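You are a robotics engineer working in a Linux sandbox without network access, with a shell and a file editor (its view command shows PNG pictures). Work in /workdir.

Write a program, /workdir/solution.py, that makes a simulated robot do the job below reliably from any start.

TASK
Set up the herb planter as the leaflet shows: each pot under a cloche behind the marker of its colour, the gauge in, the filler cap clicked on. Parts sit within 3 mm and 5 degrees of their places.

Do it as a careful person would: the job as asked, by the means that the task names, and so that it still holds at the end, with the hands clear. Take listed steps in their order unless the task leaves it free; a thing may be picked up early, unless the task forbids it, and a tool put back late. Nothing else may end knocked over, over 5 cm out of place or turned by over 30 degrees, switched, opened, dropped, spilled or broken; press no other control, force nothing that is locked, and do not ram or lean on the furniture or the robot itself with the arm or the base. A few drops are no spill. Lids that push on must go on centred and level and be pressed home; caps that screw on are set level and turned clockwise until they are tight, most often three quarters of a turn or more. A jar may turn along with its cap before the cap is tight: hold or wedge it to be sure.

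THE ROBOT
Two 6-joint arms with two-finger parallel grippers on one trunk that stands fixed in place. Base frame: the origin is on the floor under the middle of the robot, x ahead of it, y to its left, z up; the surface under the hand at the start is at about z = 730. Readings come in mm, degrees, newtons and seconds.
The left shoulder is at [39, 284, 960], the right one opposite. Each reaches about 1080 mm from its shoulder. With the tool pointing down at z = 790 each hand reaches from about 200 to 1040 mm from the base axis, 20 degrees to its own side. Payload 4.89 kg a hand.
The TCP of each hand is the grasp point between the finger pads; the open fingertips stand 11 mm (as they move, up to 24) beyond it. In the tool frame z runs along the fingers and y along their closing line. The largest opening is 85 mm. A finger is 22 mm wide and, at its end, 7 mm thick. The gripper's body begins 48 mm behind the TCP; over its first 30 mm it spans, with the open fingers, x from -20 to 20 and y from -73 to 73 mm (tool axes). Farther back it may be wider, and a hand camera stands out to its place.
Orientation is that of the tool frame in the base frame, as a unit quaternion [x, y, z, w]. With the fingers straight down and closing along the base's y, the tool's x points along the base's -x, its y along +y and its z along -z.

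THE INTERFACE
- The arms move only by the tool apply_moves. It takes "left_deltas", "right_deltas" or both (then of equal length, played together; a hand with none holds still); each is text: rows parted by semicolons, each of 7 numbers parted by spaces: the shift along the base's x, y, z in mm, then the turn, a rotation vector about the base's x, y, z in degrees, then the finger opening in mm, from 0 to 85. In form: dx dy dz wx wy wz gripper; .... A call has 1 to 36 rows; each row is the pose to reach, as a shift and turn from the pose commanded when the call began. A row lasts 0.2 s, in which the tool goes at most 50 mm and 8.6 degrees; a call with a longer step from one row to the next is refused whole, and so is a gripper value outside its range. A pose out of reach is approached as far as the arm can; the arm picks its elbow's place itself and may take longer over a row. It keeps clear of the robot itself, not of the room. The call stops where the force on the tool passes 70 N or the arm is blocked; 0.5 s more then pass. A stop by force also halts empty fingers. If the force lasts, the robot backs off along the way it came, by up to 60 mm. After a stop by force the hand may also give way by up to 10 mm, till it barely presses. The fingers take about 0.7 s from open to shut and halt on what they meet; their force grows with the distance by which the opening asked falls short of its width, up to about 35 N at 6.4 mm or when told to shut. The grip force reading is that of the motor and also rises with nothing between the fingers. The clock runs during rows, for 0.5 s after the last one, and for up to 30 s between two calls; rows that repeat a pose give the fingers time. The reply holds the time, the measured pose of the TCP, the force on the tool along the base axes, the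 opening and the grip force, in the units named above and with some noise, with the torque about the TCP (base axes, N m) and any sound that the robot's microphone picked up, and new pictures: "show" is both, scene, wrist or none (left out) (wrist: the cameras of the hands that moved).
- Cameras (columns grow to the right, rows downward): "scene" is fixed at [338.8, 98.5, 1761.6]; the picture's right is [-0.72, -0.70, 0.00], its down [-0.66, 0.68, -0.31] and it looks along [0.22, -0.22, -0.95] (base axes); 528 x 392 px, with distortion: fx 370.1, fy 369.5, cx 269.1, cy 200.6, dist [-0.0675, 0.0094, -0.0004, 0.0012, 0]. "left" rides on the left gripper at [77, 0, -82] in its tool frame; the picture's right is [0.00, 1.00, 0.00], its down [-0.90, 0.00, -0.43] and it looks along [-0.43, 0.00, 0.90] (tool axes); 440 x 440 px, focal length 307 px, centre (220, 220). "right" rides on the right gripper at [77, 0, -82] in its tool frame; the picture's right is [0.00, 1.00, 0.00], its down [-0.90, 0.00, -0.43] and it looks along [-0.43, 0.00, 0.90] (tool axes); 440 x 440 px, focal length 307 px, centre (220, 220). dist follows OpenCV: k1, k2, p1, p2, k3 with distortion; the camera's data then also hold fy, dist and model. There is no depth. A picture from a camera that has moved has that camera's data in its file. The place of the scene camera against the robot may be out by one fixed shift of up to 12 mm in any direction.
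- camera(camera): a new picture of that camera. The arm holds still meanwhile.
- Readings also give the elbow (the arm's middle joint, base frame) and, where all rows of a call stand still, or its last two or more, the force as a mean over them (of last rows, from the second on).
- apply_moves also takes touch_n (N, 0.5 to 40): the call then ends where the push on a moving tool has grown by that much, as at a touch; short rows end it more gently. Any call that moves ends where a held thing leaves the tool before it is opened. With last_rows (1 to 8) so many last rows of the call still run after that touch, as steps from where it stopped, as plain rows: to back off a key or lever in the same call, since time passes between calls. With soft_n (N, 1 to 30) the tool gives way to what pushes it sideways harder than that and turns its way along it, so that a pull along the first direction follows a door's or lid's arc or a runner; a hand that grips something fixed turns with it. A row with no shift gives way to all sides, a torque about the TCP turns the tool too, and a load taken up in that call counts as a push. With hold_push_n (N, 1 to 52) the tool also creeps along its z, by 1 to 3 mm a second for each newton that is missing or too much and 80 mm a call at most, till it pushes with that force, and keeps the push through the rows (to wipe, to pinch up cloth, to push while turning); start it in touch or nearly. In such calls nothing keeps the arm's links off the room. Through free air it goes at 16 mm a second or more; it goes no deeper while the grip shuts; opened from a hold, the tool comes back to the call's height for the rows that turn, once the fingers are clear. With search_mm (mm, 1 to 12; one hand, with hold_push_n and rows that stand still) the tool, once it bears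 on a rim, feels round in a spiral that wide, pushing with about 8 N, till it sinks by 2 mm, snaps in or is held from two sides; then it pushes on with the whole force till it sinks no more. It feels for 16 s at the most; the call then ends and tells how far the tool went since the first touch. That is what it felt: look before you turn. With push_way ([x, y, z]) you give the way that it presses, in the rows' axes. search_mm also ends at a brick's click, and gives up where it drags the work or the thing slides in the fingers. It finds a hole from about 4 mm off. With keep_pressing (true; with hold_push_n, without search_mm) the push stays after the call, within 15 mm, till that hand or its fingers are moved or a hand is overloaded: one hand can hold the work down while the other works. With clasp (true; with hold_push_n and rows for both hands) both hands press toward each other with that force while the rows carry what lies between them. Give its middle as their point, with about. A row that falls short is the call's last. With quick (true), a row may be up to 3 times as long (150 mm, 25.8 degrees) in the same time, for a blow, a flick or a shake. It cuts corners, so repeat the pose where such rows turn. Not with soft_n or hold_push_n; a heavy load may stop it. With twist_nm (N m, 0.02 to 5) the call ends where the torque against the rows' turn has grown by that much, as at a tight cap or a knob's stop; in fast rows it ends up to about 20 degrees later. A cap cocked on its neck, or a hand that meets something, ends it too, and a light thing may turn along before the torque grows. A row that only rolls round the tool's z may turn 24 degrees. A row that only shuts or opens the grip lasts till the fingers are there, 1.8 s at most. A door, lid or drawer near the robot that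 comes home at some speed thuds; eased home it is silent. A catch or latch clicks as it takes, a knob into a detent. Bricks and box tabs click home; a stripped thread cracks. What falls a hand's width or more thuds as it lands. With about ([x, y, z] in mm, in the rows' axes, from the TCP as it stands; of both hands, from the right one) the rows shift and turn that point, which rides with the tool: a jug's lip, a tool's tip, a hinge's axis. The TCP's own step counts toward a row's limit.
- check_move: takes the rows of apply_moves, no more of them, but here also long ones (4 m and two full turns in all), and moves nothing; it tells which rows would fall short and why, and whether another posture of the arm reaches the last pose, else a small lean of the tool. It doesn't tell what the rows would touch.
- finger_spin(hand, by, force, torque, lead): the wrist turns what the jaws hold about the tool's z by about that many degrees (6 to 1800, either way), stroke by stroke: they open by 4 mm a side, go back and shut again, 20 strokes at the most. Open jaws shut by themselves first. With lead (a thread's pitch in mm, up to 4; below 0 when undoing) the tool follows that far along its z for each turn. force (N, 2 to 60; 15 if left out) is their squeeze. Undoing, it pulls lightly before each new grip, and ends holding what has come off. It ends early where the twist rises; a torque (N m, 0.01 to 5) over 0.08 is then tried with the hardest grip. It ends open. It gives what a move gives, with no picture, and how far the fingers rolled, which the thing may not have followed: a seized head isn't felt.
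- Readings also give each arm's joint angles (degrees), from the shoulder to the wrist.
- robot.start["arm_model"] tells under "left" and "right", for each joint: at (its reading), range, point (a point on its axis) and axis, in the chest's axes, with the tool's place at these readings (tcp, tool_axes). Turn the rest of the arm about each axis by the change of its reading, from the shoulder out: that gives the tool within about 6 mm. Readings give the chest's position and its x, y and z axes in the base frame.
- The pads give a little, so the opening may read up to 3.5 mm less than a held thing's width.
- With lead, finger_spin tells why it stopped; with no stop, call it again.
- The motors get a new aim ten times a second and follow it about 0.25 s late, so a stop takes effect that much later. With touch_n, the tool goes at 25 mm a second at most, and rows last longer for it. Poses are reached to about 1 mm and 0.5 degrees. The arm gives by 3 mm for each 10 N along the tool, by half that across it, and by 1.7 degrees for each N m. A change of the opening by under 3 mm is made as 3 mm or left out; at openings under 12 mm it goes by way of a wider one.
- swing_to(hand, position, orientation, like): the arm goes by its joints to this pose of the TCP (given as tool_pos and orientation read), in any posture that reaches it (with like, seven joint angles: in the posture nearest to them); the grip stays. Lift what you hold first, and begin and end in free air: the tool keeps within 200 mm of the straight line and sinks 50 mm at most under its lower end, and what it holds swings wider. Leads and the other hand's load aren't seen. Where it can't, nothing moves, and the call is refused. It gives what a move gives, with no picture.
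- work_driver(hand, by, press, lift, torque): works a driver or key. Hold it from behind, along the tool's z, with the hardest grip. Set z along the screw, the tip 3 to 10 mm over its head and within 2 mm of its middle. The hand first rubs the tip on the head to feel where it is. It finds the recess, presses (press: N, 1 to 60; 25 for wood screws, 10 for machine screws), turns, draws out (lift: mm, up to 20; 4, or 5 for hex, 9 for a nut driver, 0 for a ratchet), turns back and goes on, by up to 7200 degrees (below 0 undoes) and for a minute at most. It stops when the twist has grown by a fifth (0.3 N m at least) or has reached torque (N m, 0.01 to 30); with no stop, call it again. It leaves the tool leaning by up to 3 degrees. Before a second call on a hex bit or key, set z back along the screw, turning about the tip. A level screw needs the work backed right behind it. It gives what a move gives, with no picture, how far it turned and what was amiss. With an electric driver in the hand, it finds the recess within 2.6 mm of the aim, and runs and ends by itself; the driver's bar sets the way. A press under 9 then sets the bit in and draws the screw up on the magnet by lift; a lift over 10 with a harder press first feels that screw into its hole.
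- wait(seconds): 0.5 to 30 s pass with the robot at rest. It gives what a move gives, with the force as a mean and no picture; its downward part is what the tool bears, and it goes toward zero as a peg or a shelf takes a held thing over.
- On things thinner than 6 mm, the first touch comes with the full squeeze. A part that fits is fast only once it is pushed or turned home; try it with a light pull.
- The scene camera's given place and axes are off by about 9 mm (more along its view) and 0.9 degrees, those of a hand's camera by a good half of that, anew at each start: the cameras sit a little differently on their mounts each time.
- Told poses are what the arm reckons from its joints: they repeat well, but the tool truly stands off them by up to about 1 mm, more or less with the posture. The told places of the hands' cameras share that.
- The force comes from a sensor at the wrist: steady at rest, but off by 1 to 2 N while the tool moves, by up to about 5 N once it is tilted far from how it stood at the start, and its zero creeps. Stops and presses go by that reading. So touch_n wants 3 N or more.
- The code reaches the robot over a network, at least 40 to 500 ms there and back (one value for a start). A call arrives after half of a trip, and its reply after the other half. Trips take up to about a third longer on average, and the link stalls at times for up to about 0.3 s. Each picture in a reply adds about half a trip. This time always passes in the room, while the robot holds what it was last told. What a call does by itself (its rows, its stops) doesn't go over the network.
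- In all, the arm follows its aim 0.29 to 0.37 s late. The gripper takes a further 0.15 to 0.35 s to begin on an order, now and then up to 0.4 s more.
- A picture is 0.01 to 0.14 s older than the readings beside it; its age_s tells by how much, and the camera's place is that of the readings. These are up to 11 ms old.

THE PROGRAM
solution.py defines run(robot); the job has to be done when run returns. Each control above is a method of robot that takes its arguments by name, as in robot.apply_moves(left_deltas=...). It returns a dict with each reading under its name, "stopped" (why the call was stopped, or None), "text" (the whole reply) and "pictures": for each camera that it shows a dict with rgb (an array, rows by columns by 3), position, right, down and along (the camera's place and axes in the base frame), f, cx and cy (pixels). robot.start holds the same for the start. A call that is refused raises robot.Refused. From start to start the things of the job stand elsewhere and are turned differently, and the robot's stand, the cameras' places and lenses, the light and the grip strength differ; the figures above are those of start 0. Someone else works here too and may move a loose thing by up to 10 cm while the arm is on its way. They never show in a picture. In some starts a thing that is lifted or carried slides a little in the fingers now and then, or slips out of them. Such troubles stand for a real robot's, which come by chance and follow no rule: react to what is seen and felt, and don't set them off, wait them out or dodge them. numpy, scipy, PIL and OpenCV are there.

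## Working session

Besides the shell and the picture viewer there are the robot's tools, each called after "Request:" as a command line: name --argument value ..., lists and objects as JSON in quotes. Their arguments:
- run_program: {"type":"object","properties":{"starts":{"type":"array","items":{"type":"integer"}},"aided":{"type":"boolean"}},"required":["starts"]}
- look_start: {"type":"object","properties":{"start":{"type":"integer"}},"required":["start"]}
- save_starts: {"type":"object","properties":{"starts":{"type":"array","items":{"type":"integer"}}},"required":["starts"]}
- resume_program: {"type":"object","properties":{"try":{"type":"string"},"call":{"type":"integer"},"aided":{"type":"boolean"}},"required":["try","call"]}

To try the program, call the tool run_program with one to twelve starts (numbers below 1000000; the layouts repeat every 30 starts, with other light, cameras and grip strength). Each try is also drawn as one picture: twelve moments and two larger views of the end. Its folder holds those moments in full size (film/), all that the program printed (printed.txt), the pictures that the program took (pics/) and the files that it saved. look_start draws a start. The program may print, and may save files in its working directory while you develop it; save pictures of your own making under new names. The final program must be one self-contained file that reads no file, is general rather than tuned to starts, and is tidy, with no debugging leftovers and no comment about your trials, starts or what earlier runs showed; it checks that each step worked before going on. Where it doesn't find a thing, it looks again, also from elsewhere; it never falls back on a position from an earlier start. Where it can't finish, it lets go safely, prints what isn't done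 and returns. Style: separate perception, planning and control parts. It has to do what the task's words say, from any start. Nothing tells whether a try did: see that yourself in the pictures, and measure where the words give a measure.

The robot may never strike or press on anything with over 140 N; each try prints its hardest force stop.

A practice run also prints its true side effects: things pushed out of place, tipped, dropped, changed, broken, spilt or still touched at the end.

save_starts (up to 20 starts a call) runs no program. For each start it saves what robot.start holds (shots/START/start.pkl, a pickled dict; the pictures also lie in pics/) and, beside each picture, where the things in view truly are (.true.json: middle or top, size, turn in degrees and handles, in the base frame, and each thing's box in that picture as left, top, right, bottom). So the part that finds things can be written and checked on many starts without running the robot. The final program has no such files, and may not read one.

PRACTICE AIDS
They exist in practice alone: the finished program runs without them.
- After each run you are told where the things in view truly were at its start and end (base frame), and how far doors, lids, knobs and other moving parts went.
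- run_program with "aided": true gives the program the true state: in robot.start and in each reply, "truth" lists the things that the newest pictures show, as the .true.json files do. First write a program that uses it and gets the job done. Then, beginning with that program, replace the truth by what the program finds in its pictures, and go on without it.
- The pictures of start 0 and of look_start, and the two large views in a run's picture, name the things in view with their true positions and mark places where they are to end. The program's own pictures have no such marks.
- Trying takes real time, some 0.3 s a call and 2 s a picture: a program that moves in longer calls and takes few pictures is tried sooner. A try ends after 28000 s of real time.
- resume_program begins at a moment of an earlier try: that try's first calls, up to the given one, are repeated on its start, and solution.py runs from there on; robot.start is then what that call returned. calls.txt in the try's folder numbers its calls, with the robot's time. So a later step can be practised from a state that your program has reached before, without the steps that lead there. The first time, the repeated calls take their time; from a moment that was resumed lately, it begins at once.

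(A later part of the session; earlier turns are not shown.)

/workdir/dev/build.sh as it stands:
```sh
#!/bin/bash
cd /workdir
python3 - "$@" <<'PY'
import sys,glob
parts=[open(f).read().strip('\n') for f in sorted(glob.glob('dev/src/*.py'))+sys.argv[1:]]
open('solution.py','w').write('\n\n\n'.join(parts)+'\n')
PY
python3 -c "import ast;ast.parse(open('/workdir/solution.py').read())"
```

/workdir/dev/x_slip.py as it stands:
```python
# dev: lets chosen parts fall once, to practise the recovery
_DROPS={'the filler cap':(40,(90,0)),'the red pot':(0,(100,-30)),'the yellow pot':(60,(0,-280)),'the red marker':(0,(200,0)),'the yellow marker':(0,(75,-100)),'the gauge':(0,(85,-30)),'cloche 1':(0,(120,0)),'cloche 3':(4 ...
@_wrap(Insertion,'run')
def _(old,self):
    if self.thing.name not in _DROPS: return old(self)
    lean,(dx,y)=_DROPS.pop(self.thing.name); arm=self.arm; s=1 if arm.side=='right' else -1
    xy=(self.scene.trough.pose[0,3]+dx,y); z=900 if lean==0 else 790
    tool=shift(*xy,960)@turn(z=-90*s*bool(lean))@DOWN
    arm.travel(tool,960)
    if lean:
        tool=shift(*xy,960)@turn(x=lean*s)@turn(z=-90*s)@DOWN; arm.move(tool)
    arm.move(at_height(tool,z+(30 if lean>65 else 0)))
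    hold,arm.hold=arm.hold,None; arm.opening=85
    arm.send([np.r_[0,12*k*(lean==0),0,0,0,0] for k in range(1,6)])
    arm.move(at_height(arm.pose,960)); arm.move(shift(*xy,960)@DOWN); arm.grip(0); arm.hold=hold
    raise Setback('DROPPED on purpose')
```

```bash
cd /workdir && cat dev/src/30_scene.py dev/src/65_lookout.py
```

```text
# =============================================================================
# Perception: the things on the table
# =============================================================================

WORK_CENTRE, WORK_REACH = (650.0, -170.0), 780.0
SEAT_TOLERANCE = np.array([2.5, 2.5, 4.0])  # pictures from above tell heights less well


@dataclass
class Hold:
    """A thing in the fingers."""
    thing: Thing
    posture: Posture        # the one whose grip the fingers have
    home: np.ndarray        # where it can be set down again; None for a part that has strayed
    taken: np.ndarray       # the tool's pose in the thing's frame when the fingers shut
    grasp: np.ndarray       # the same now
    bias: np.ndarray = field(default_factory=shift)     # what the picture was off by while the pose was known
    slipped: bool = False


class Scene:
    """What is known of the table and the parts."""

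    def __init__(self):
        self.trough = Thing("the trough", TROUGH, "beige")
        self.deck = Thing("the deck", DECK, "grey", shift(z=TROUGH_HEIGHT + DECK_PLATE))
        self.cap = Thing("the filler cap", CAP, "teal", shift(*NECK))
        self.pots = [Thing(f"the {colour} pot", POT, colour) for colour in HERB_COLOURS]
        self.markers = [Thing(f"the {colour} marker", MARKER, colour) for colour in HERB_COLOURS]
        self.gauge = Thing("the gauge", GAUGE, "white", shift(*SOCKET, SOCKET_TOP - GAUGE.entry))
        self.cloches = [Thing(f"cloche {number}", CLOCHE, "green") for number in (1, 2, 3)]
        self.chart = Chart(WORK_CENTRE, WORK_REACH, 5.0)
        self.table = self.leaflet = None    # their outlines on the table's level
        self.fixtures = {}                  # points on what stays in place: edges, racks and the stand
        self.arrange(HERB_COLOURS)

    def arrange(self, colours):
        """Gives the herbs their places, in this order toward the filler end."""
        for things in (self.pots, self.markers):
            things.sort(key=lambda thing: colours.index(thing.colour))
        for x, pot, marker, cloche in zip(HOLE_X, self.pots, self.markers, self.cloches):
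            pot.place = shift(x, HOLE_Y, -POT.entry)
            marker.place = shift(x, RAIL_Y, RAIL_TOP - MARKER.entry)
            cloche.place = shift(x, HOLE_Y, 0)

    @property
    def fittings(self):
        """What goes onto the deck before the cloches, in the order of the leaflet."""
        return [self.cap, *self.pots, *self.markers, self.gauge]

    @property
    def parts(self):
        return self.fittings + self.cloches

    @property
    def things(self):
        return [self.trough, self.deck, *self.parts]

    def others(self, thing):
        return [other for other in self.things if other.name != thing.name and other.pose is not None]

    def obstacles(self, thing):
        """Points on all other things."""
        return np.vstack([np.zeros((1, 3)), *self.fixtures.values(),
                          *(other.points(other.kind.bulk) for other in self.others(thing))])

    def base_of(self, thing):
        return self.trough if thing.kind is DECK else self.deck

    def seat(self, thing):
        return self.base_of(thing).pose @ thing.place

    def ground_levels(self, thing):
        """The heights on which a thing may rest."""
        if thing.kind is TROUGH:
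            return [TABLE_Z]
        if thing.done:
            return [thing.pose[2, 3] - thing.posture.rest]
        if thing.kind.holder and not thing.handled:
            return [BOARD_Z]
        if thing.kind is DECK:
            return [BOARD_Z, TABLE_Z + TROUGH_HEIGHT - DECK_LIP]
        on_deck = (0, RAIL_TOP - MARKER.upright.rest) if thing.kind is MARKER else (0,)
        return [BOARD_Z, TABLE_Z] + [self.deck.pose[2, 3] + z for z in on_deck if self.deck.done]

    def note(self, thing, pose, posture):
        """Notes how a thing rests; what is built together with it moves along."""
        if thing.kind.large and thing.done and self.deck.done:
            change = pose @ inv(thing.pose)
            for other in self.others(thing):
                if other.done:
                    other.pose = change @ other.pose
        thing.pose, thing.posture, thing.last_seen, thing.askew = pose, posture, None, False
        if thing.kind.holder and not thing.handled:
            self.fixtures[thing.name] = thing.points(thing.kind.holder)

    def lose(self, thing, point):
        """Notes that a thing has to be sought, first near this point. The planter is kept where it was."""
        thing.last_seen = point
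        if not (thing.kind.large and thing.done):
            thing.pose, thing.done = None, False

    # ---- shapes ----

    def edges(self, thing, eye):
        if thing.kind is TROUGH:
            return trough_edges(eye)
        if thing.kind is not DECK:
            return part_edges(thing, eye)
        riders = [(part, inv(self.deck.pose) @ part.pose) for part in self.parts if part.done]
        groups = deck_edges(eye, thing.done)
        for part, pose in riders:
            if part.kind in (CAP, POT):
                groups += [edges.moved(pose).where(slice(None, None, 3))
                           for edges in part_edges(part, apply(inv(pose), eye))]
        for part, pose in riders:
            groups = [edges.unhidden(eye, part.kind.solids, pose) for edges in groups]
        return groups

    def shape(self, thing):
        """A thing's edges as a function of the eye, less what the things around it hide."""
        screens = [other for other in self.others(thing)
                   if not other.kind.large and not (other.done and thing.kind is DECK)
                   and distance(other.pose, thing.pose) < (260 if thing.kind.large else 130)]

        def edges_from(eye):
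            groups = self.edges(thing, eye)
            for screen in screens:
                groups = [edges.unhidden(eye, screen.kind.solids, inv(thing.pose) @ screen.pose) for edges in groups]
            return groups
        return edges_from

    # ---- things at rest ----

    def fit(self, thing, views, reach=8.0):
        """Fits a thing that rests at about its pose."""
        shape, guess, level = self.shape(thing), thing.pose, inv(thing.posture.frame)
        yaw = 5.0 if thing.posture.symmetry else 0.01

        def fit_near(pose, height):
            guesses = [pose @ shift(x=x) for x in thing.posture.slack]
            return best_fit(shape, views, guesses, (8, 8, height, 0.01, 0.01, yaw), reach, level)

        if thing.kind is DECK and not thing.done:
            return fit_shape(shape, views, guess, (8, 8, 3, 0.5, 0.5, yaw), reach)
        grounds = self.ground_levels(thing)
        if len(grounds) > 1 and views[-1].camera.calibrated:
            guess = fit_near(guess, 4.0).pose
            foot = (guess @ level)[2, 3] - thing.posture.rest
            guess = shift(z=min((ground - foot for ground in grounds), key=abs)) @ guess
        return fit_near(guess, 0.01)

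    def measure(self, thing, views):
        """Measures a thing where it was last seen; tells whether it is there."""
        fit = self.fit(thing, views)
        if fit.good:
            self.note(thing, fit.pose, thing.posture)
        return fit.good or ((thing.done or thing.fallen) and fit.glimpsed and distance(fit.pose, thing.pose) < 2.5)

    def is_gone(self, thing, view):
        """Whether a view shows that a thing is no longer at its pose."""
        fit = self.fit(thing, [view])
        return not (fit.hidden or (fit.glimpsed and distance(fit.pose, thing.pose) < (5 if thing.kind.large else 3)))

    def follow(self, thing, views):
        """Measures a thing at or near where it was; tells whether it has kept its place. It may be lost."""
        before = thing.pose
        if self.measure(thing, views):
            return distance(thing.pose, before) < 5.0
        if not self.find(thing, views[-1:], origin(before), 130):
            self.lose(thing, origin(before))
        return False

    def follow_neighbours(self, thing, view):
        """Measures the loose things around a thing, as far as the view shows them."""
        for other in self.others(thing):
            if (other.kind in (CAP, POT, CLOCHE) and not other.done and distance(other.pose, thing.pose) < 200
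                    and view.shows(other.points(other.kind.bulk)).mean() > 0.8 and not self.measure(other, [view])):
                self.find(other, [view], origin(other.pose), 130)

    def in_seat(self, thing, views):
        """Tells whether views from two places show a part in its seat rather than on top of it, and notes it."""
        seat, upright = self.seat(thing), thing.kind.upright
        shape = self.shape(replace(thing, pose=seat, posture=upright, done=True))
        if thing.kind is DECK:
            # Only in the trough does the deck lie level at this height, even if it has pushed the trough along.
            fit = fit_shape(shape, views, seat, (8, 8, 2, 1, 1, 5), 14)
            seat = shift(*fit.pose[:2, 3], seat[2, 3]) @ turn(z=yaw_of(fit.pose))
        else:
            guesses = [seat @ shift(x, 0, z) for z in (0, thing.kind.entry) for x in upright.slack]
            fit = best_fit(shape, views, guesses, (8, 8, 2, 0.01, 0.01, 5 if upright.symmetry else 0.01))
        error, lean = inv(seat) @ fit.pose, 1.2 if thing.kind is DECK else 4.0
        if not fit.good or norm(origin(error) / SEAT_TOLERANCE) > 1 or norm(rotvec(error)) > lean:
            return False
        self.note(thing, seat, upright)
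        self.base_of(thing).pose = seat @ inv(thing.place)
        thing.done = True
        return True

    # ---- finding ----

    def take_stock(self, views):
        """Maps the table and the leaflet, and seeks all things that are missing."""
        if self.table is None:
            green = self.chart.share(views, [view.mask("table") for view in views], TABLE_Z)
            self.table = self.chart.largest_patch(green > 0.1)
        for thing in self.things:
            if self.table is not None and thing.lost:
                self.find(thing, views)
            if self.leaflet is None and self.trough.pose is not None:
                paper = [binary_fill_holes(view.mask("white") & ~self.trough_pixels(view)) for view in views]
                self.leaflet = self.chart.largest_patch(self.chart.share(views, paper, TABLE_Z) > 0.4)
        for name, outline in (("the table", self.table), ("the leaflet", self.leaflet)):
            if outline is not None:
                self.fixtures[name] = resample(np.c_[outline, np.full(len(outline), TABLE_Z + 1)], 10.0)[0]

    def note_boards(self, views, centre):
        """Notes the boards' edges around the centre: where their wood meets the table."""
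        chart, z = Chart(centre, 300, 3.0), BOARD_Z - 4
        wood, table = (broad(chart.share(views, [view.mask(colour) for view in views], z) > 0.4)
                       for colour in ("wood", "table"))
        rows, columns = np.nonzero(wood & cv2.dilate(table, np.ones((13, 13), np.uint8)))
        self.fixtures["the boards"] = np.c_[chart.point(columns, rows), np.full(len(rows), z)]

    def trough_pixels(self, view):
        return view.silhouette([apply(self.trough.pose, TROUGH.pieces[0].corners)], 5)

    def plausible(self, thing):
        """Whether a thing may rest at its pose: on the table, off the leaflet and not in something else's place."""
        point = origin(thing.level_frame)
        if depth_within(self.table, point) < 50:
            return False
        if thing.kind is not TROUGH and self.leaflet is not None and depth_within(self.leaflet, point) > -15:
            return False
        if thing.kind.large:
            return True
        holders = [self.fixtures[part.name] for part in self.parts if part.name in self.fixtures]
        if thing.fallen and any(norm((holder - point)[:, :2], axis=1).min() < 7 for holder in holders):
            return False
        on_deck = point[2] - thing.posture.rest > BOARD_Z + 20
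        if self.deck.done and on_deck != (depth_within(self.deck.points(DECK.bulk[:1]), point) > 0):
            return False
        return all(norm((other.points(other.kind.bulk) - point)[:, :2], axis=1).min() > 13
                   for other in self.others(thing) if not other.kind.large and other.kind is not MARKER)

    def guesses(self, thing, views, centre, reach):
        """Yields the likely ways in which a thing rests near the centre, each with a score."""
        lookalikes = [apply(other.pose, solid.corners) for other in self.others(thing)
                      if thing.handled and other.colour == thing.colour for solid in other.kind.pieces]
        for posture in thing.kind.postures[:None if thing.handled else 1]:
            trial = replace(thing, posture=posture)
            masks = [view.mask(thing.colour, trial.fallen) & ~view.silhouette(lookalikes, 3) for view in views]
            for ground in self.ground_levels(trial)[:None if thing.handled else 1]:
                found = [(replace(trial, pose=frame @ posture.frame), score)
                         for frame, score in itertools.islice(seek(trial, views, masks, centre, reach, ground), 40)]
                yield from [entry for entry in found if self.plausible(entry[0])][:4]

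    def headings(self, thing, views):
        """The two ways to turn a lying thing in which the most of its edges show."""
        def matched(trial):
            matches = [match_shape(view, self.shape(trial), trial.pose, 3) for view in views]
            return sum((abs(match.errors(trial.pose)) < 2.0).sum() for match in matches)

        trials = [replace(thing, pose=thing.level_frame @ turn(z=spin) @ thing.posture.frame)
                  for spin in range(0, 360, 6)]
        best = max(trials, key=matched)
        return [best, trials[trials.index(best) - len(trials) // 2]]

    def find(self, thing, views, centre=WORK_CENTRE, reach=WORK_REACH, askew=False):
        """Seeks a thing within reach of the centre; tells whether it was found. One that is askew fits only in part."""
        rated = []
        for guess, score in self.guesses(thing, views, centre, reach):
            section = apply(guess.level_frame, guess.posture.section[0])
            nearest = sorted(views, key=lambda view: norm(view.eye - section[0]) - 500 * view.shows(section).mean())[:2]
            together = all(view.camera.calibrated for view in nearest)
            for trial in self.headings(guess, nearest) if guess.posture.lying else [guess]:
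                for group in [nearest] if together else [[view] for view in nearest]:
                    fit = self.fit(trial, group, 14 if thing.kind.large else 5)
                    if fit.good or (askew and trial.fallen and fit.share > 0.25 and fit.count > 40):
                        rated.append((score + 2 * fit.share + 0.3 * np.log(fit.count), fit.pose, guess.posture))
        if rated:
            self.note(thing, *max(rated, key=lambda entry: entry[0])[1:])
            thing.askew = askew
        return bool(rated)

    def room(self, views):
        """For each cell of the chart, the distance to whatever is neither bare table nor the trough."""
        bare, seen, covered = (np.zeros((self.chart.size,) * 2, bool) for _ in range(3))
        for view in views:
            trough = self.trough_pixels(view)
            bare |= self.chart.draw(view, view.mask("table") & ~trough, TABLE_Z) > 0.5
            seen |= self.chart.draw(view, view.unhidden & ~trough, TABLE_Z) > 0.5
            covered |= self.chart.draw(view, trough, TABLE_Z) > 0.5
        free = cv2.medianBlur((bare | (covered & ~seen)).astype(np.uint8), 3)
        columns, rows = np.clip(self.chart.cells(self.obstacles(self.trough)), 0, self.chart.size - 1).astype(int).T
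        free[rows, columns] = 0
        inside, outside = (cv2.distanceTransform(mask, cv2.DIST_L2, 5) for mask in (free, 1 - free))
        return self.chart.cell * (inside - outside)

    # ---- things in the hand ----

    def fit_held(self, hold, view, leeway, may_have_slid=False):
        guess = view.tool @ inv(hold.taken) @ inv(hold.bias)
        shape = self.shape(replace(hold.thing, pose=guess, posture=hold.posture))
        pivot = inv(hold.posture.frame) @ shift(*hold.posture.grip)
        if may_have_slid:
            guess = seek_slide(shape, view, guess, -pivot[:3, 2])
        return fit_shape(shape, [view], guess, leeway, 3.0 if may_have_slid else 8.0, pivot)

    def learn_grasp(self, hold, view):
        """Takes from the picture how a thing sits in the fingers."""
        leeway = (3, 1, 3, 1, 3, 0.5) if hold.thing.kind.large else (2, 0.3, 2, 0.3, 2, 0.01)
        fit = self.fit_held(hold, view, leeway)
        if fit.shows:
            hold.taken = hold.grasp = inv(fit.pose) @ view.tool

    def learn_bias(self, hold, view):
        """Notes how a thing shows in the fingers while its pose is still known."""
        fit = self.fit_held(hold, view, (2, 0.3, 1, 0.3, 0.5, 0.01))
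        if fit.shows:
            hold.bias = inv(fit.pose) @ view.tool @ inv(hold.taken)

    def follow_held(self, hold, view):
        """Notes how far a thing has slid in the fingers since they shut, and what it hides."""
        fit = self.fit_held(hold, view, (0.4, 0.2, 2, 0.1, 0.5, 0.01), may_have_slid=True)
        if fit.shows:
            grasp = inv(fit.pose @ hold.bias) @ view.tool
            hold.grasp = grasp if distance(grasp, hold.taken) > 0.8 else hold.taken
        view.load = hold.thing.kind.solids, view.tool @ inv(hold.grasp)
# =============================================================================
# Control: looking around
# =============================================================================

class Lookout:
    """Moves the empty hands to where their cameras see what has to be known."""

    def __init__(self, arms, scene):
        self.arms, self.scene = arms, scene
        self.surveys = 0

    def survey(self):
        """Looks over the whole table, from other places each time, for all that is missing."""
        views = []
        for arm in self.arms:
            self.arms.use(arm)
            own = [arm.look_from(pose) for pose in survey_poses(arm.side, self.surveys)]
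            if self.surveys == 0:
                arm.camera.balance(own)
            views += own
        self.surveys += 1
        self.scene.take_stock(views)
        return views

    def study_leaflet(self, views):
        """Takes the order of the herbs from the leaflet's view from above; tells whether these views led to it."""
        for view in views:
            panel = leaflet_panel(view)
            if panel is not None:
                middle = view.on_plane(np.argwhere(panel).mean(0)[::-1], TABLE_Z + 40)
                arm = self.arms.use(self.arms.by_nearness(middle)[0])
                colours = read_leaflet(arm.look_from(facing_pose(middle, 330, -15))) or read_leaflet(view)
                if colours:
                    self.scene.arrange(colours)
                    return True
        return False

    def follow(self, thing, views):
        """Measures a thing in new views; tells whether it has kept its place."""
        kept = self.scene.follow(thing, views)
        if thing.lost:
            raise Setback(f"{thing.name} is not where it was")
        return kept

    def calibrate(self, arm):
        """Calibrates an arm's camera on the deck, which it sees from three sides."""
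        if arm.camera.calibrated:
            return
        deck = self.scene.deck
        self.arms.use(arm)
        poses = [hovering_pose(arm.kinematics, origin(deck.pose), 150, roll) for roll in (-85, 85, 0)]
        views = [arm.look_from(pose, pose[2, 3] if index else TRAVEL_Z) for index, pose in enumerate(poses)]
        self.follow(deck, views[-1:])
        before = arm.camera.offset
        if calibrate(views, self.scene.shape(deck), deck.pose) < 0.7:
            arm.camera.offset = before
            raise Setback("the views of the deck do not agree")
        arm.camera.calibrated = True
        self.scene.measure(deck, views)

    def measure_trough(self, arm):
        """Measures the trough in views of both its ends."""
        trough = self.scene.trough
        square = min((trough.pose @ turn(z=spin) for spin in (-90, 90)), key=lambda pose: abs(yaw_of(pose)))
        self.follow(trough, [arm.look_from(at_height(square @ shift(y=y) @ DOWN, TRAVEL_Z)) for y in (-70, 70)])

    def look_twice(self, arm, point, height, rolls):
        self.arms.use(arm)
        return [arm.look_from(hovering_pose(arm.kinematics, point, height, roll)) for roll in rolls]

    def search(self, thing):
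        """Seeks a lost thing, first around where it was last seen, then all over the table."""
        scene, views = self.scene, []
        may_be_in = thing.handled and thing.place is not None
        if thing.last_seen is not None:
            centre = np.r_[thing.last_seen[:2], TABLE_Z]
            views = self.look_twice(self.arms.by_nearness(centre)[0], centre, 240, (-50, 50))
            scene.note_boards(views, centre)
            if (may_be_in and scene.in_seat(thing, views)) or scene.find(thing, views, centre, 250):
                return
        if may_be_in and self.inspect(thing):
            return
        views += self.survey()
        if thing.lost and not (thing.handled and scene.find(thing, views, askew=True)):
            raise Setback(f"{thing.name} is nowhere to be seen")

    def inspect(self, thing):
        """Looks at a part's seat from two sides; tells whether it sits there."""
        scene = self.scene
        point = np.r_[scene.seat(thing)[:2, 3], TABLE_Z]
        views = self.look_twice(self.arms.by_nearness(point)[0], point, 220, (-60, 60))
        if thing.kind is not DECK:
            self.follow(scene.deck, views)
        return scene.in_seat(thing, views)
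```

```bash
cd /workdir && cat dev/src/50_plan.py dev/src/60_arm.py
```

```text
SIDE_SIGN = {"left": 1.0, "right": -1.0}
TRAVEL_Z = 930.0        # the empty hand passes over everything at this height of the TCP
TROUGH_LIFT = 18.0
LEANS = (0, -7, -14, -21, -28, 14)
SHOVE_WAYS = (35.0, 70.0, 130.0, 190.0)
HAND_OVER_WAY = 70.0    # how far the hands go along their fingers to meet and to part
WORK_SITE = (420.0, -20.0)


def park_pose(side):
    return shift(420, 570 * SIDE_SIGN[side], 1020) @ DOWN


def survey_poses(side, round_number):
    """Four poses from which a hand sees its half of the table; each round gives other ones."""
    ahead, aside = ((0, 0), (90, -90), (-60, 110))[round_number % 3]
    inner, outer = (-40, 230) if side == "left" else (-310, -590)
    stations = [(350, outer, 0), (650, outer, -12), (630, inner, -12), (350, inner, 0)]
    return [shift(x + ahead, y + aside, 1070) @ turn(y=pitch) @ DOWN for x, y, pitch in stations]


def facing_pose(point, distance, pitch):
    """The pose at which a hand's camera sees a point from the robot's side, clear of the fingers."""
    tool = turn(y=pitch) @ DOWN
    camera = tool @ MOUNT @ turn(x=8)
    return shift(*(point - distance * camera[:3, 2] - origin(camera))) @ tool


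def overview_pose(thing, grasp):
    """From where a thing and its neighbours are seen first; a marker that stands is seen from the side."""
    if thing.kind is TROUGH:
        return at_height(thing.pose @ shift(y=-grasp[1, 3]) @ grasp, TRAVEL_Z + 30)
    if thing.kind is MARKER and (thing.posture.on_edge or not thing.fallen):
        return at_height(thing.level_frame @ turn(z=-55) @ thing.posture.frame @ grasp, TRAVEL_Z - 40)
    return at_height(thing.pose @ grasp, max(TRAVEL_Z, (thing.pose @ grasp)[2, 3] + 70))


def hovering_pose(kinematics, point, height, roll):
    """The pose of a hand that points down at a point from this height over it, rolled so far from the arm's way."""
    return shift(*point) @ shift(z=height) @ turn(z=kinematics.heading(point) + roll) @ DOWN


def within_reach(kinematics, pose):
    """The pose, drawn toward the arm's base as far as it takes to reach it."""
    inward = unit((kinematics.base - origin(pose)) * [1, 1, 0])
    trials = (shift(*(way * inward)) @ pose for way in range(0, 300, 15))
    return next((trial for trial in trials if kinematics.solve(trial) is not None), pose)


def clearance(tool, gap, obstacles):
    """How far the hand at this pose stays from the obstacles."""
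    local = apply(inv(tool), obstacles)
    local = local[norm(local - [0, 0, -50], axis=1) < 170][:, None]
    boxes = hand_boxes(gap)
    return norm(np.maximum(np.maximum(boxes[:, 0] - local, local - boxes[:, 1]), 0), axis=2).min(initial=99)


def sight_room(tool, obstacles):
    """How far the obstacles stay from the line on which the hand's camera sees the fingertips."""
    eye, tips = apply(tool, [origin(MOUNT), (0, 0, 15)])
    way = unit(tips - eye)
    along = np.clip((obstacles - eye) @ way, 0, norm(tips - eye) - 30)
    return norm(obstacles - eye - along[:, None] * way, axis=1).min(initial=99)


def standing_near(obstacles, point):
    """The obstacles around a point, filled downward: a hand that is clear of them can also come down from above."""
    near = obstacles[norm((obstacles - point)[:, :2], axis=1) < 260]
    filled = np.vstack([near - depth * UP for depth in range(0, 50, 6)])
    return filled[filled[:, 2] > TABLE_Z]


def hand_cost(kinematics, tool, gap, obstacles):
    """Lower for a hand pose with more room, a free sight and a wrist nearer to the middle of its range."""
    room, sight = clearance(tool, gap, obstacles), sight_room(tool, obstacles)
    roll = wrap(yaw_of(tool @ DOWN) - kinematics.heading(origin(tool)))
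    return np.inf if room < 1.5 else 3 * max(0.0, 12 - room) + max(0.0, 15 - sight) + 0.03 * abs(roll)


def cheapest_in_reach(options):
    """Of options that are each a cost, an arm's kinematics, its poses and a result, the best result in reach."""
    for cost, kinematics, poses, result in sorted(options, key=lambda option: option[0]):
        if cost < np.inf and all(kinematics.solve(pose) is not None for pose in poses):
            return result
    return None


def carry_height(kind, obstacles):
    """The height of an upright thing's frame at which it passes over the obstacles."""
    return max(obstacles[:, 2].max(), BOARD_Z + 60) + 22 + kind.upright.rest


def grasp_pose(posture, flip, lean):
    """The tool's pose in the frame of a part that it holds, leaning about its closing line."""
    contact = 5.0
    rise = contact + 0.7 * PAD_HALF * abs(np.sin(np.radians(lean)))
    return (inv(posture.frame) @ shift(*posture.grip) @ shift(z=rise) @ turn(z=flip) @ turn(y=lean)
            @ shift(z=tip_reach(posture.width) - contact) @ DOWN)


def grasps(posture, leans):
    """Yields the ways to hold a part, each with its lean. A lying part's top is left free for the other hand."""
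    for flip, lean in itertools.product((0, 180) if posture.symmetry else (0,), leans):
        grasp = grasp_pose(posture, flip, lean)
        if not posture.lying or posture.on_edge or grasp[2, 2] > -0.08:
            yield grasp, lean


@dataclass
class Grip:
    spin: float         # the turn of the thing's frame, within its symmetry, that the grasp refers to
    grasp: np.ndarray
    opening: float


def plan_grip(kinematics, thing, obstacles, goal=None):
    """How this arm takes a thing, such that it also reaches the goal, if one is given; None if it cannot."""
    posture = thing.posture
    spins = [0] if thing.kind is MARKER else np.arange(0, 360, posture.symmetry or 15)
    lift = 55.0 if thing.kind is TROUGH else max(55.0, carry_height(thing.kind, obstacles) - thing.pose[2, 3])
    obstacles = standing_near(obstacles, origin(thing.pose))
    options = []
    for spin, (grasp, lean), spare in itertools.product(spins, grasps(posture, LEANS), (24, 12, 6)):
        grip = Grip(spin, grasp, min(FULL_OPENING, posture.width + spare))
        tool = thing.pose @ turn(z=spin) @ grasp
        poses = [tool, shift(z=lift) @ tool] + ([] if goal is None else [goal @ turn(z=spin) @ grasp])
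        cost = hand_cost(kinematics, tool, grip.opening, obstacles) + 0.5 * abs(lean) + 0.05 * (24 - spare) ** 2
        options.append((cost, kinematics, poses, grip))
    return cheapest_in_reach(options)


def shove_ways(kinematics, thing, obstacles):
    """Yields ways to shove a thing, each with a merit: for the room along it and for a grip at its end."""
    middle = thing.points(thing.kind.bulk).mean(0)
    for heading, length in itertools.product(range(0, 360, 30), SHOVE_WAYS):
        way = apply(turn(z=heading), (length, 0, 0))
        rooms = [norm((obstacles - point)[:, :2], axis=1).min() for point in np.linspace(middle, middle + way, 12)]
        shoved = replace(thing, pose=shift(*(way - 12 * unit(way))) @ thing.pose)
        freed = plan_grip(kinematics, shoved, obstacles) is not None
        yield 2 * np.minimum(rooms, 70).mean() + 3 * min(40, *rooms) + 90 * freed - 0.4 * length, heading, way


def plan_shove(kinematics, thing, obstacles):
    """How the shut fingers shove a thing into the open: from behind it where there is room, and else from on top.

    Gives the tool's first pose, the way and whether the fingertips are on top; or None.
    """
    points = thing.points(thing.kind.bulk)
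    middle, near, options = points.mean(0), standing_near(obstacles, points.mean(0)), []
    tall = standing_near(obstacles[obstacles[:, 2] > BOARD_Z], middle)
    for merit, heading, way in sorted(shove_ways(kinematics, thing, obstacles), key=lambda entry: -entry[0])[:10]:
        behind, top = ((middle - points) @ unit(way)).max() + 12, points[:, 2].max() - middle[2]
        for share, yaw, lean in itertools.product((1, 0.6, 0.3), (0, 90, 180, 270), (0, -21, 21)):
            tips = middle - share * behind * unit(way) + (1 - share ** 2) * top * UP
            tool = shift(*tips) @ turn(z=heading + yaw) @ turn(y=lean) @ shift(z=tip_reach(0)) @ DOWN
            poses = [shift(*(done * way)) @ tool for done in (0, 0.5, 1)]
            cost = np.mean([hand_cost(kinematics, pose, 0, tall) + 60 * (clearance(pose, 0, near) < 1.5)
                            for pose in poses])
            poses.append(at_height(tool, TRAVEL_Z))
            options.append((cost + 0.5 * abs(lean) - 30 * share - merit, kinematics, poses, (tool, way, share < 1)))
    return cheapest_in_reach(options)


def plan_spin(kinematics, hold, seat, obstacles):
    """The turn about its axis with which a held thing best goes into its seat; None if the arm cannot."""
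    posture = hold.posture
    lift = carry_height(hold.thing.kind, obstacles) - seat[2, 3]
    options = []
    for spin in range(0, 360, posture.symmetry or 15):
        tool = seat @ turn(z=spin) @ hold.grasp
        cost = hand_cost(kinematics, tool, release_opening(posture), obstacles)
        options.append((cost + 30 * bool(posture.symmetry and spin), kinematics, [tool, shift(z=lift) @ tool], spin))
    return cheapest_in_reach(options)


def release_opening(posture):
    return max(14.0, posture.width + 9)


def bare_spot(planter, obstacles):
    """The x and y of a spot behind the planter with room around it."""
    spots = planter[:2, 3] + list(itertools.product((130, 170, 210), (-120, -60, 0, 60, 120)))
    return max(spots, key=lambda spot: min(90, norm(obstacles[:, :2] - spot, axis=1).min()) - 0.05 * abs(spot[1]))


def resting_pose(posture, grasp, point):
    """The pose in which a hand that faces ahead sets a part onto the table at this point."""
    pose = shift(*point[:2], TABLE_Z + posture.rest) @ posture.frame
    return pose @ inv(posture.frame) @ turn(z=-yaw_of(pose @ grasp @ DOWN)) @ posture.frame


def crossing_grips(hold, posture):
    """The grips in this posture whose fingers close across those that hold a part and stay clear of them."""
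    points = apply(hold.grasp, hand_points(hold.posture.width))
    for leans in ((0,), (-14, 14)):
        grips = [Grip(spin, grasp, posture.width + 12) for spin in (0, 180) for grasp, _ in grasps(posture, leans)]
        clear = [grip for grip in grips if clearance(turn(z=grip.spin) @ grip.grasp, grip.opening, points) > 1.5]
        if clear:
            break
    return clear


def plan_meeting(giver, taker, hold, posture, planter, obstacles):
    """The pose of a held part and the grip for handing it over: the tools make a V over a bare spot. Or None."""
    spot, options = np.r_[bare_spot(planter, obstacles), TRAVEL_Z], []
    for grip, heading in itertools.product(crossing_grips(hold, posture), (0, -20, 20, -40, 40)):
        giving, taking = hold.grasp, turn(z=grip.spin) @ grip.grasp
        apart = apply(turn(z=heading), unit(giver.base - taker.base))
        axes = unit(np.array([-giving[:3, 2] - taking[:3, 2], taking[:3, 2] - giving[:3, 2]]))
        pose = np.eye(4)
        pose[:3, :3] = Rotation.align_vectors([UP, apart], axes)[0].as_matrix()
        pose[:3, 3] = spot - apply(pose, origin(giving))
        postures = [arm.solve(pose @ grasp @ shift(z=-back))
                    for arm, grasp in ((giver, giving), (taker, taking)) for back in (0, HAND_OVER_WAY)]
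        if all(angles is not None for angles in postures):
            options.append((abs(heading) + 0.2 * max(abs(angles[5]) for angles in postures), pose, grip))
    return min(options, key=lambda option: option[0])[1:] if options else None


class TroughPlanner:
    """Finds a free place for the trough, square in front of the robot, and a way to it over the bare table."""

    def __init__(self, chart, room):
        self.chart, self.room = chart, room
        self.outline = resample(planter_outline(0), 25.0)[0]

    def crowding(self, state, wanted):
        """How far the trough at this x, y and yaw falls short of the wanted room."""
        points = apply(shift(*state[:2]) @ turn(z=state[2]), self.outline)
        columns, rows = np.clip(self.chart.cells(points).round(), 0, self.chart.size - 1).astype(int).T
        return max(0.0, wanted - self.room[rows, columns].min())

    def site(self, arms):
        """The pose of the site, with the deck's rail toward the robot."""
        states = itertools.product(np.arange(320, 700, 10), np.arange(-200, 120, 20), [-90])
        for state in sorted(states, key=lambda s: 20 * self.crowding(s, 65) + norm(np.subtract(s[:2], WORK_SITE))):
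            pose = shift(*state[:2], TABLE_Z) @ turn(z=state[2])
            ends = [at_height(shift(*apply(pose, (x, 0, 0))) @ DOWN, z)
                    for x in (-HALF_LENGTH, HALF_LENGTH) for z in (TROUGH_HEIGHT + TABLE_Z, 1000)]
            if all(kinematics.solve(end) is not None for kinematics in arms for end in ends):
                return pose if self.crowding(state, 10) == 0 else None
        return None

    def route(self, kinematics, start, site, grasp):
        """The trough's poses along the way with the most room, or None where the arm cannot follow any."""
        first = np.r_[start[:2, 3], yaw_of(start)]
        options = []
        for turning in wrap(yaw_of(site) - first[2], 180) + np.array([-180, 0, 180]):
            last = np.r_[site[:2, 3], first[2] + turning]
            for back, aside, share in itertools.product((0, 40, 80), (-60, -30, 0, 30, 60), (0, 0.25, 0.5, 0.75, 1)):
                loose = first + (-back, aside, share * turning)
                for bend in (0, 0.5, 1):
                    drawn = np.array([last[0], loose[1], loose[2] + bend * (last[2] - loose[2])])
                    states = [first, loose, drawn, last]
                    way = np.vstack([np.linspace(a, b, 6)[1:] for a, b in zip(states, states[1:])])
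                    cost = (sum(self.crowding(state, 45) ** 2 for state in way)
                            + 2 * abs(turning) + norm(np.diff(states, axis=0)[:, :2], axis=1).sum())
                    poses = [shift(x, y, TABLE_Z + TROUGH_LIFT) @ turn(z=yaw) for x, y, yaw in states[1:]]
                    options.append((cost, kinematics, [pose @ grasp for pose in poses], poses))
        return cheapest_in_reach(options)
# =============================================================================
# Control: the arms
# =============================================================================

class Setback(Exception):
    """A step did not go as it should; the message tells how."""


class Arm:
    """One arm with its gripper and camera."""
    TOUCH_N = 4.0

    def __init__(self, robot, side):
        self.robot, self.side = robot, side
        self.kinematics = Kinematics(robot.start, side)
        self.opening = FULL_OPENING
        self.hold = None
        self.snaps = 0
        self._read(robot.start)
        picture = robot.start["pictures"][side]
        self.camera = Camera(apply(inv(self.pose), picture["position"]))
        seek_fingers(View(picture, self.camera, self.gap))

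    def _read(self, reply):
        self.pose = shift(*reply[self.side + "_tool_pos"])
        self.pose[:3, :3] = Rotation.from_quat(reply[self.side + "_orientation"]).as_matrix()
        self.gap = float(reply[self.side + "_finger_gap"])
        self.force = np.array(reply.get(self.side + "_mean force", reply[self.side + "_contact_force"]), float)
        self.joints = np.array(reply[self.side + "_joint angles"], float)[self.kinematics.used]
        self.snaps += "snap" in str(reply.get("heard", ""))
        return reply

    @property
    def held_pose(self):
        return self.pose @ inv(self.hold.grasp)

    def send(self, rows, **options):
        """Plays rows of a shift and a turn; tells whether a touch ended them."""
        text = "; ".join(" ".join("%.3f" % value for value in (*row, self.opening)) for row in rows)
        try:
            stopped = self._read(self.robot.apply_moves(**{self.side + "_deltas": text}, **options))["stopped"]
        except self.robot.Refused as refusal:
            raise Setback(f"a move was refused: {refusal}") from refusal
        if self.hold is not None and (self.gap < 0.5 * self.hold.posture.width or "left the tool" in str(stopped)):
            self.hold.slipped = True
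            raise Setback("it slipped out of the fingers")
        if stopped and not options:
            raise Setback(stopped)
        return bool(stopped)

    def look(self):
        return View(self.robot.camera(camera=self.side)["pictures"][self.side], self.camera, self.gap)

    def move(self, target, step=40.0):
        """Goes to a pose in a straight line, rolling the way that the wrist allows."""
        start = self.pose
        travel = origin(target) - origin(start)
        yaw = wrap(yaw_of(target @ inv(start)))
        goal = self.kinematics.solve(target) if abs(yaw) > 45 else None
        if goal is not None:
            swing = (goal[0] - self.joints[0]) * self.kinematics.axes[0][2]
            roll = (goal[5] - self.joints[5]) * np.sign(self.kinematics.axes[5][2])
            yaw += 360 * round((swing + roll - yaw) / 360)
        lean = rotvec(turn(z=-yaw) @ target @ inv(start))
        count = int(np.ceil(1.3 * max(norm(travel) / step, (abs(yaw) + norm(lean)) / min(8.0, step / 4), 0.1)))
        shares = np.interp(np.arange(1, count + 1) / count, (0, 0.15, 0.85, 1), (0, 0.06, 0.94, 1))
        done = 0.0
        for begin in range(0, count, 20):
            base = turn(z=done * yaw) @ turn(*(done * lean))
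            rows = [np.r_[(share - done) * travel, rotvec(turn(z=share * yaw) @ turn(*(share * lean)) @ inv(base))]
                    for share in shares[begin:begin + 20]]
            done = shares[begin:begin + 20][-1]
            self.send(rows + rows[-1:] * int(done == 1.0))

    def is_at(self, target, tolerance):
        return distance(target, self.pose) < tolerance and norm(rotvec(target @ inv(self.pose))) < tolerance

    def travel(self, target, height=TRAVEL_Z, step=40.0):
        """Goes to a pose by way of this height at least."""
        rise, over = (at_height(pose, max(height, pose[2, 3])) for pose in (self.pose, target))
        for pose in (rise, over, target):
            if not self.is_at(pose, 2.0):
                self.move(pose, step)

    def rise(self):
        if self.pose[2, 3] < TRAVEL_Z - 2:
            self.move(at_height(self.pose, TRAVEL_Z))

    def look_from(self, pose, height=TRAVEL_Z):
        """Looks with the empty hand from this pose, or from as near to it as the arm reaches."""
        if self.pose[2, 3] < height - 2:
            self.move(at_height(self.pose, height))
        self.opening = FULL_OPENING
        self.travel(within_reach(self.kinematics, pose), height)
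        if self.gap < FULL_OPENING - 2:
            self.grip(FULL_OPENING)
        return self.look()

    def settle(self, target):
        """Goes to a pose close by and takes out what the arm misses it by."""
        for _ in range(3):
            if not self.is_at(target, 0.25):
                self.move(target, step=15.0)

    def slide(self, travel, step=10.0, **options):
        """Shifts the tool from where it is commanded to be; tells whether a touch ended that."""
        count = max(1, int(np.ceil(norm(travel) / step)))
        for begin in range(0, count, 34):
            rows = [np.r_[np.multiply(travel, (k + 1) / count), 0, 0, 0] for k in range(min(34, count - begin))]
            if self.send(rows + rows[-1:], **options):
                return True
        return False

    def lower(self, depth, step, force=TOUCH_N):
        """Goes straight down; tells whether a touch ended that."""
        return self.slide((0, 0, -depth), step, touch_n=force)

    def feel_way_down(self, push):
        """Feels round for the way into a seat, and pushes into it."""
        self.send([np.zeros(6)] * 3, hold_push_n=push, search_mm=4.0, push_way=[0, 0, -1])

    def grip(self, opening):
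        self.opening = float(np.clip(opening, 0, FULL_OPENING))
        self.send([np.zeros(6)] * 3)

    def let_go(self):
        """Opens the fingers a little and draws them off the thing."""
        posture, self.hold = self.hold.posture, None
        self.grip(release_opening(posture))
        self.slide(25 * UP, 6.0)
        self.slide(50 * UP, 25.0)

    def park(self):
        if not self.is_at(park_pose(self.side), 5.0):
            self.rise()
            self.opening = FULL_OPENING
            self.travel(park_pose(self.side))


class Arms:
    """Both arms. While one of them works, the other waits aside."""

    def __init__(self, robot):
        self.both = [Arm(robot, side) for side in SIDE_SIGN]
        self.working = self.both[0]

    def __iter__(self):
        return iter(self.both)

    def other(self, arm):
        return self.both[1 - self.both.index(arm)]

    def by_nearness(self, point):
        return sorted(self.both, key=lambda arm: norm((arm.kinematics.base - point)[:2]))

    def use(self, arm):
        self.other(arm).park()
        self.working = arm
        return arm
```

```bash
cd /workdir && dev/build.sh dev/rec.py dev/x_slip.py && wc -l solution.py && df -h /workdir | tail -1 && du -sh runs
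```

```text
2296 solution.py
/dev/vda        252G   12G   71G  14% /
9.7G	runs
```

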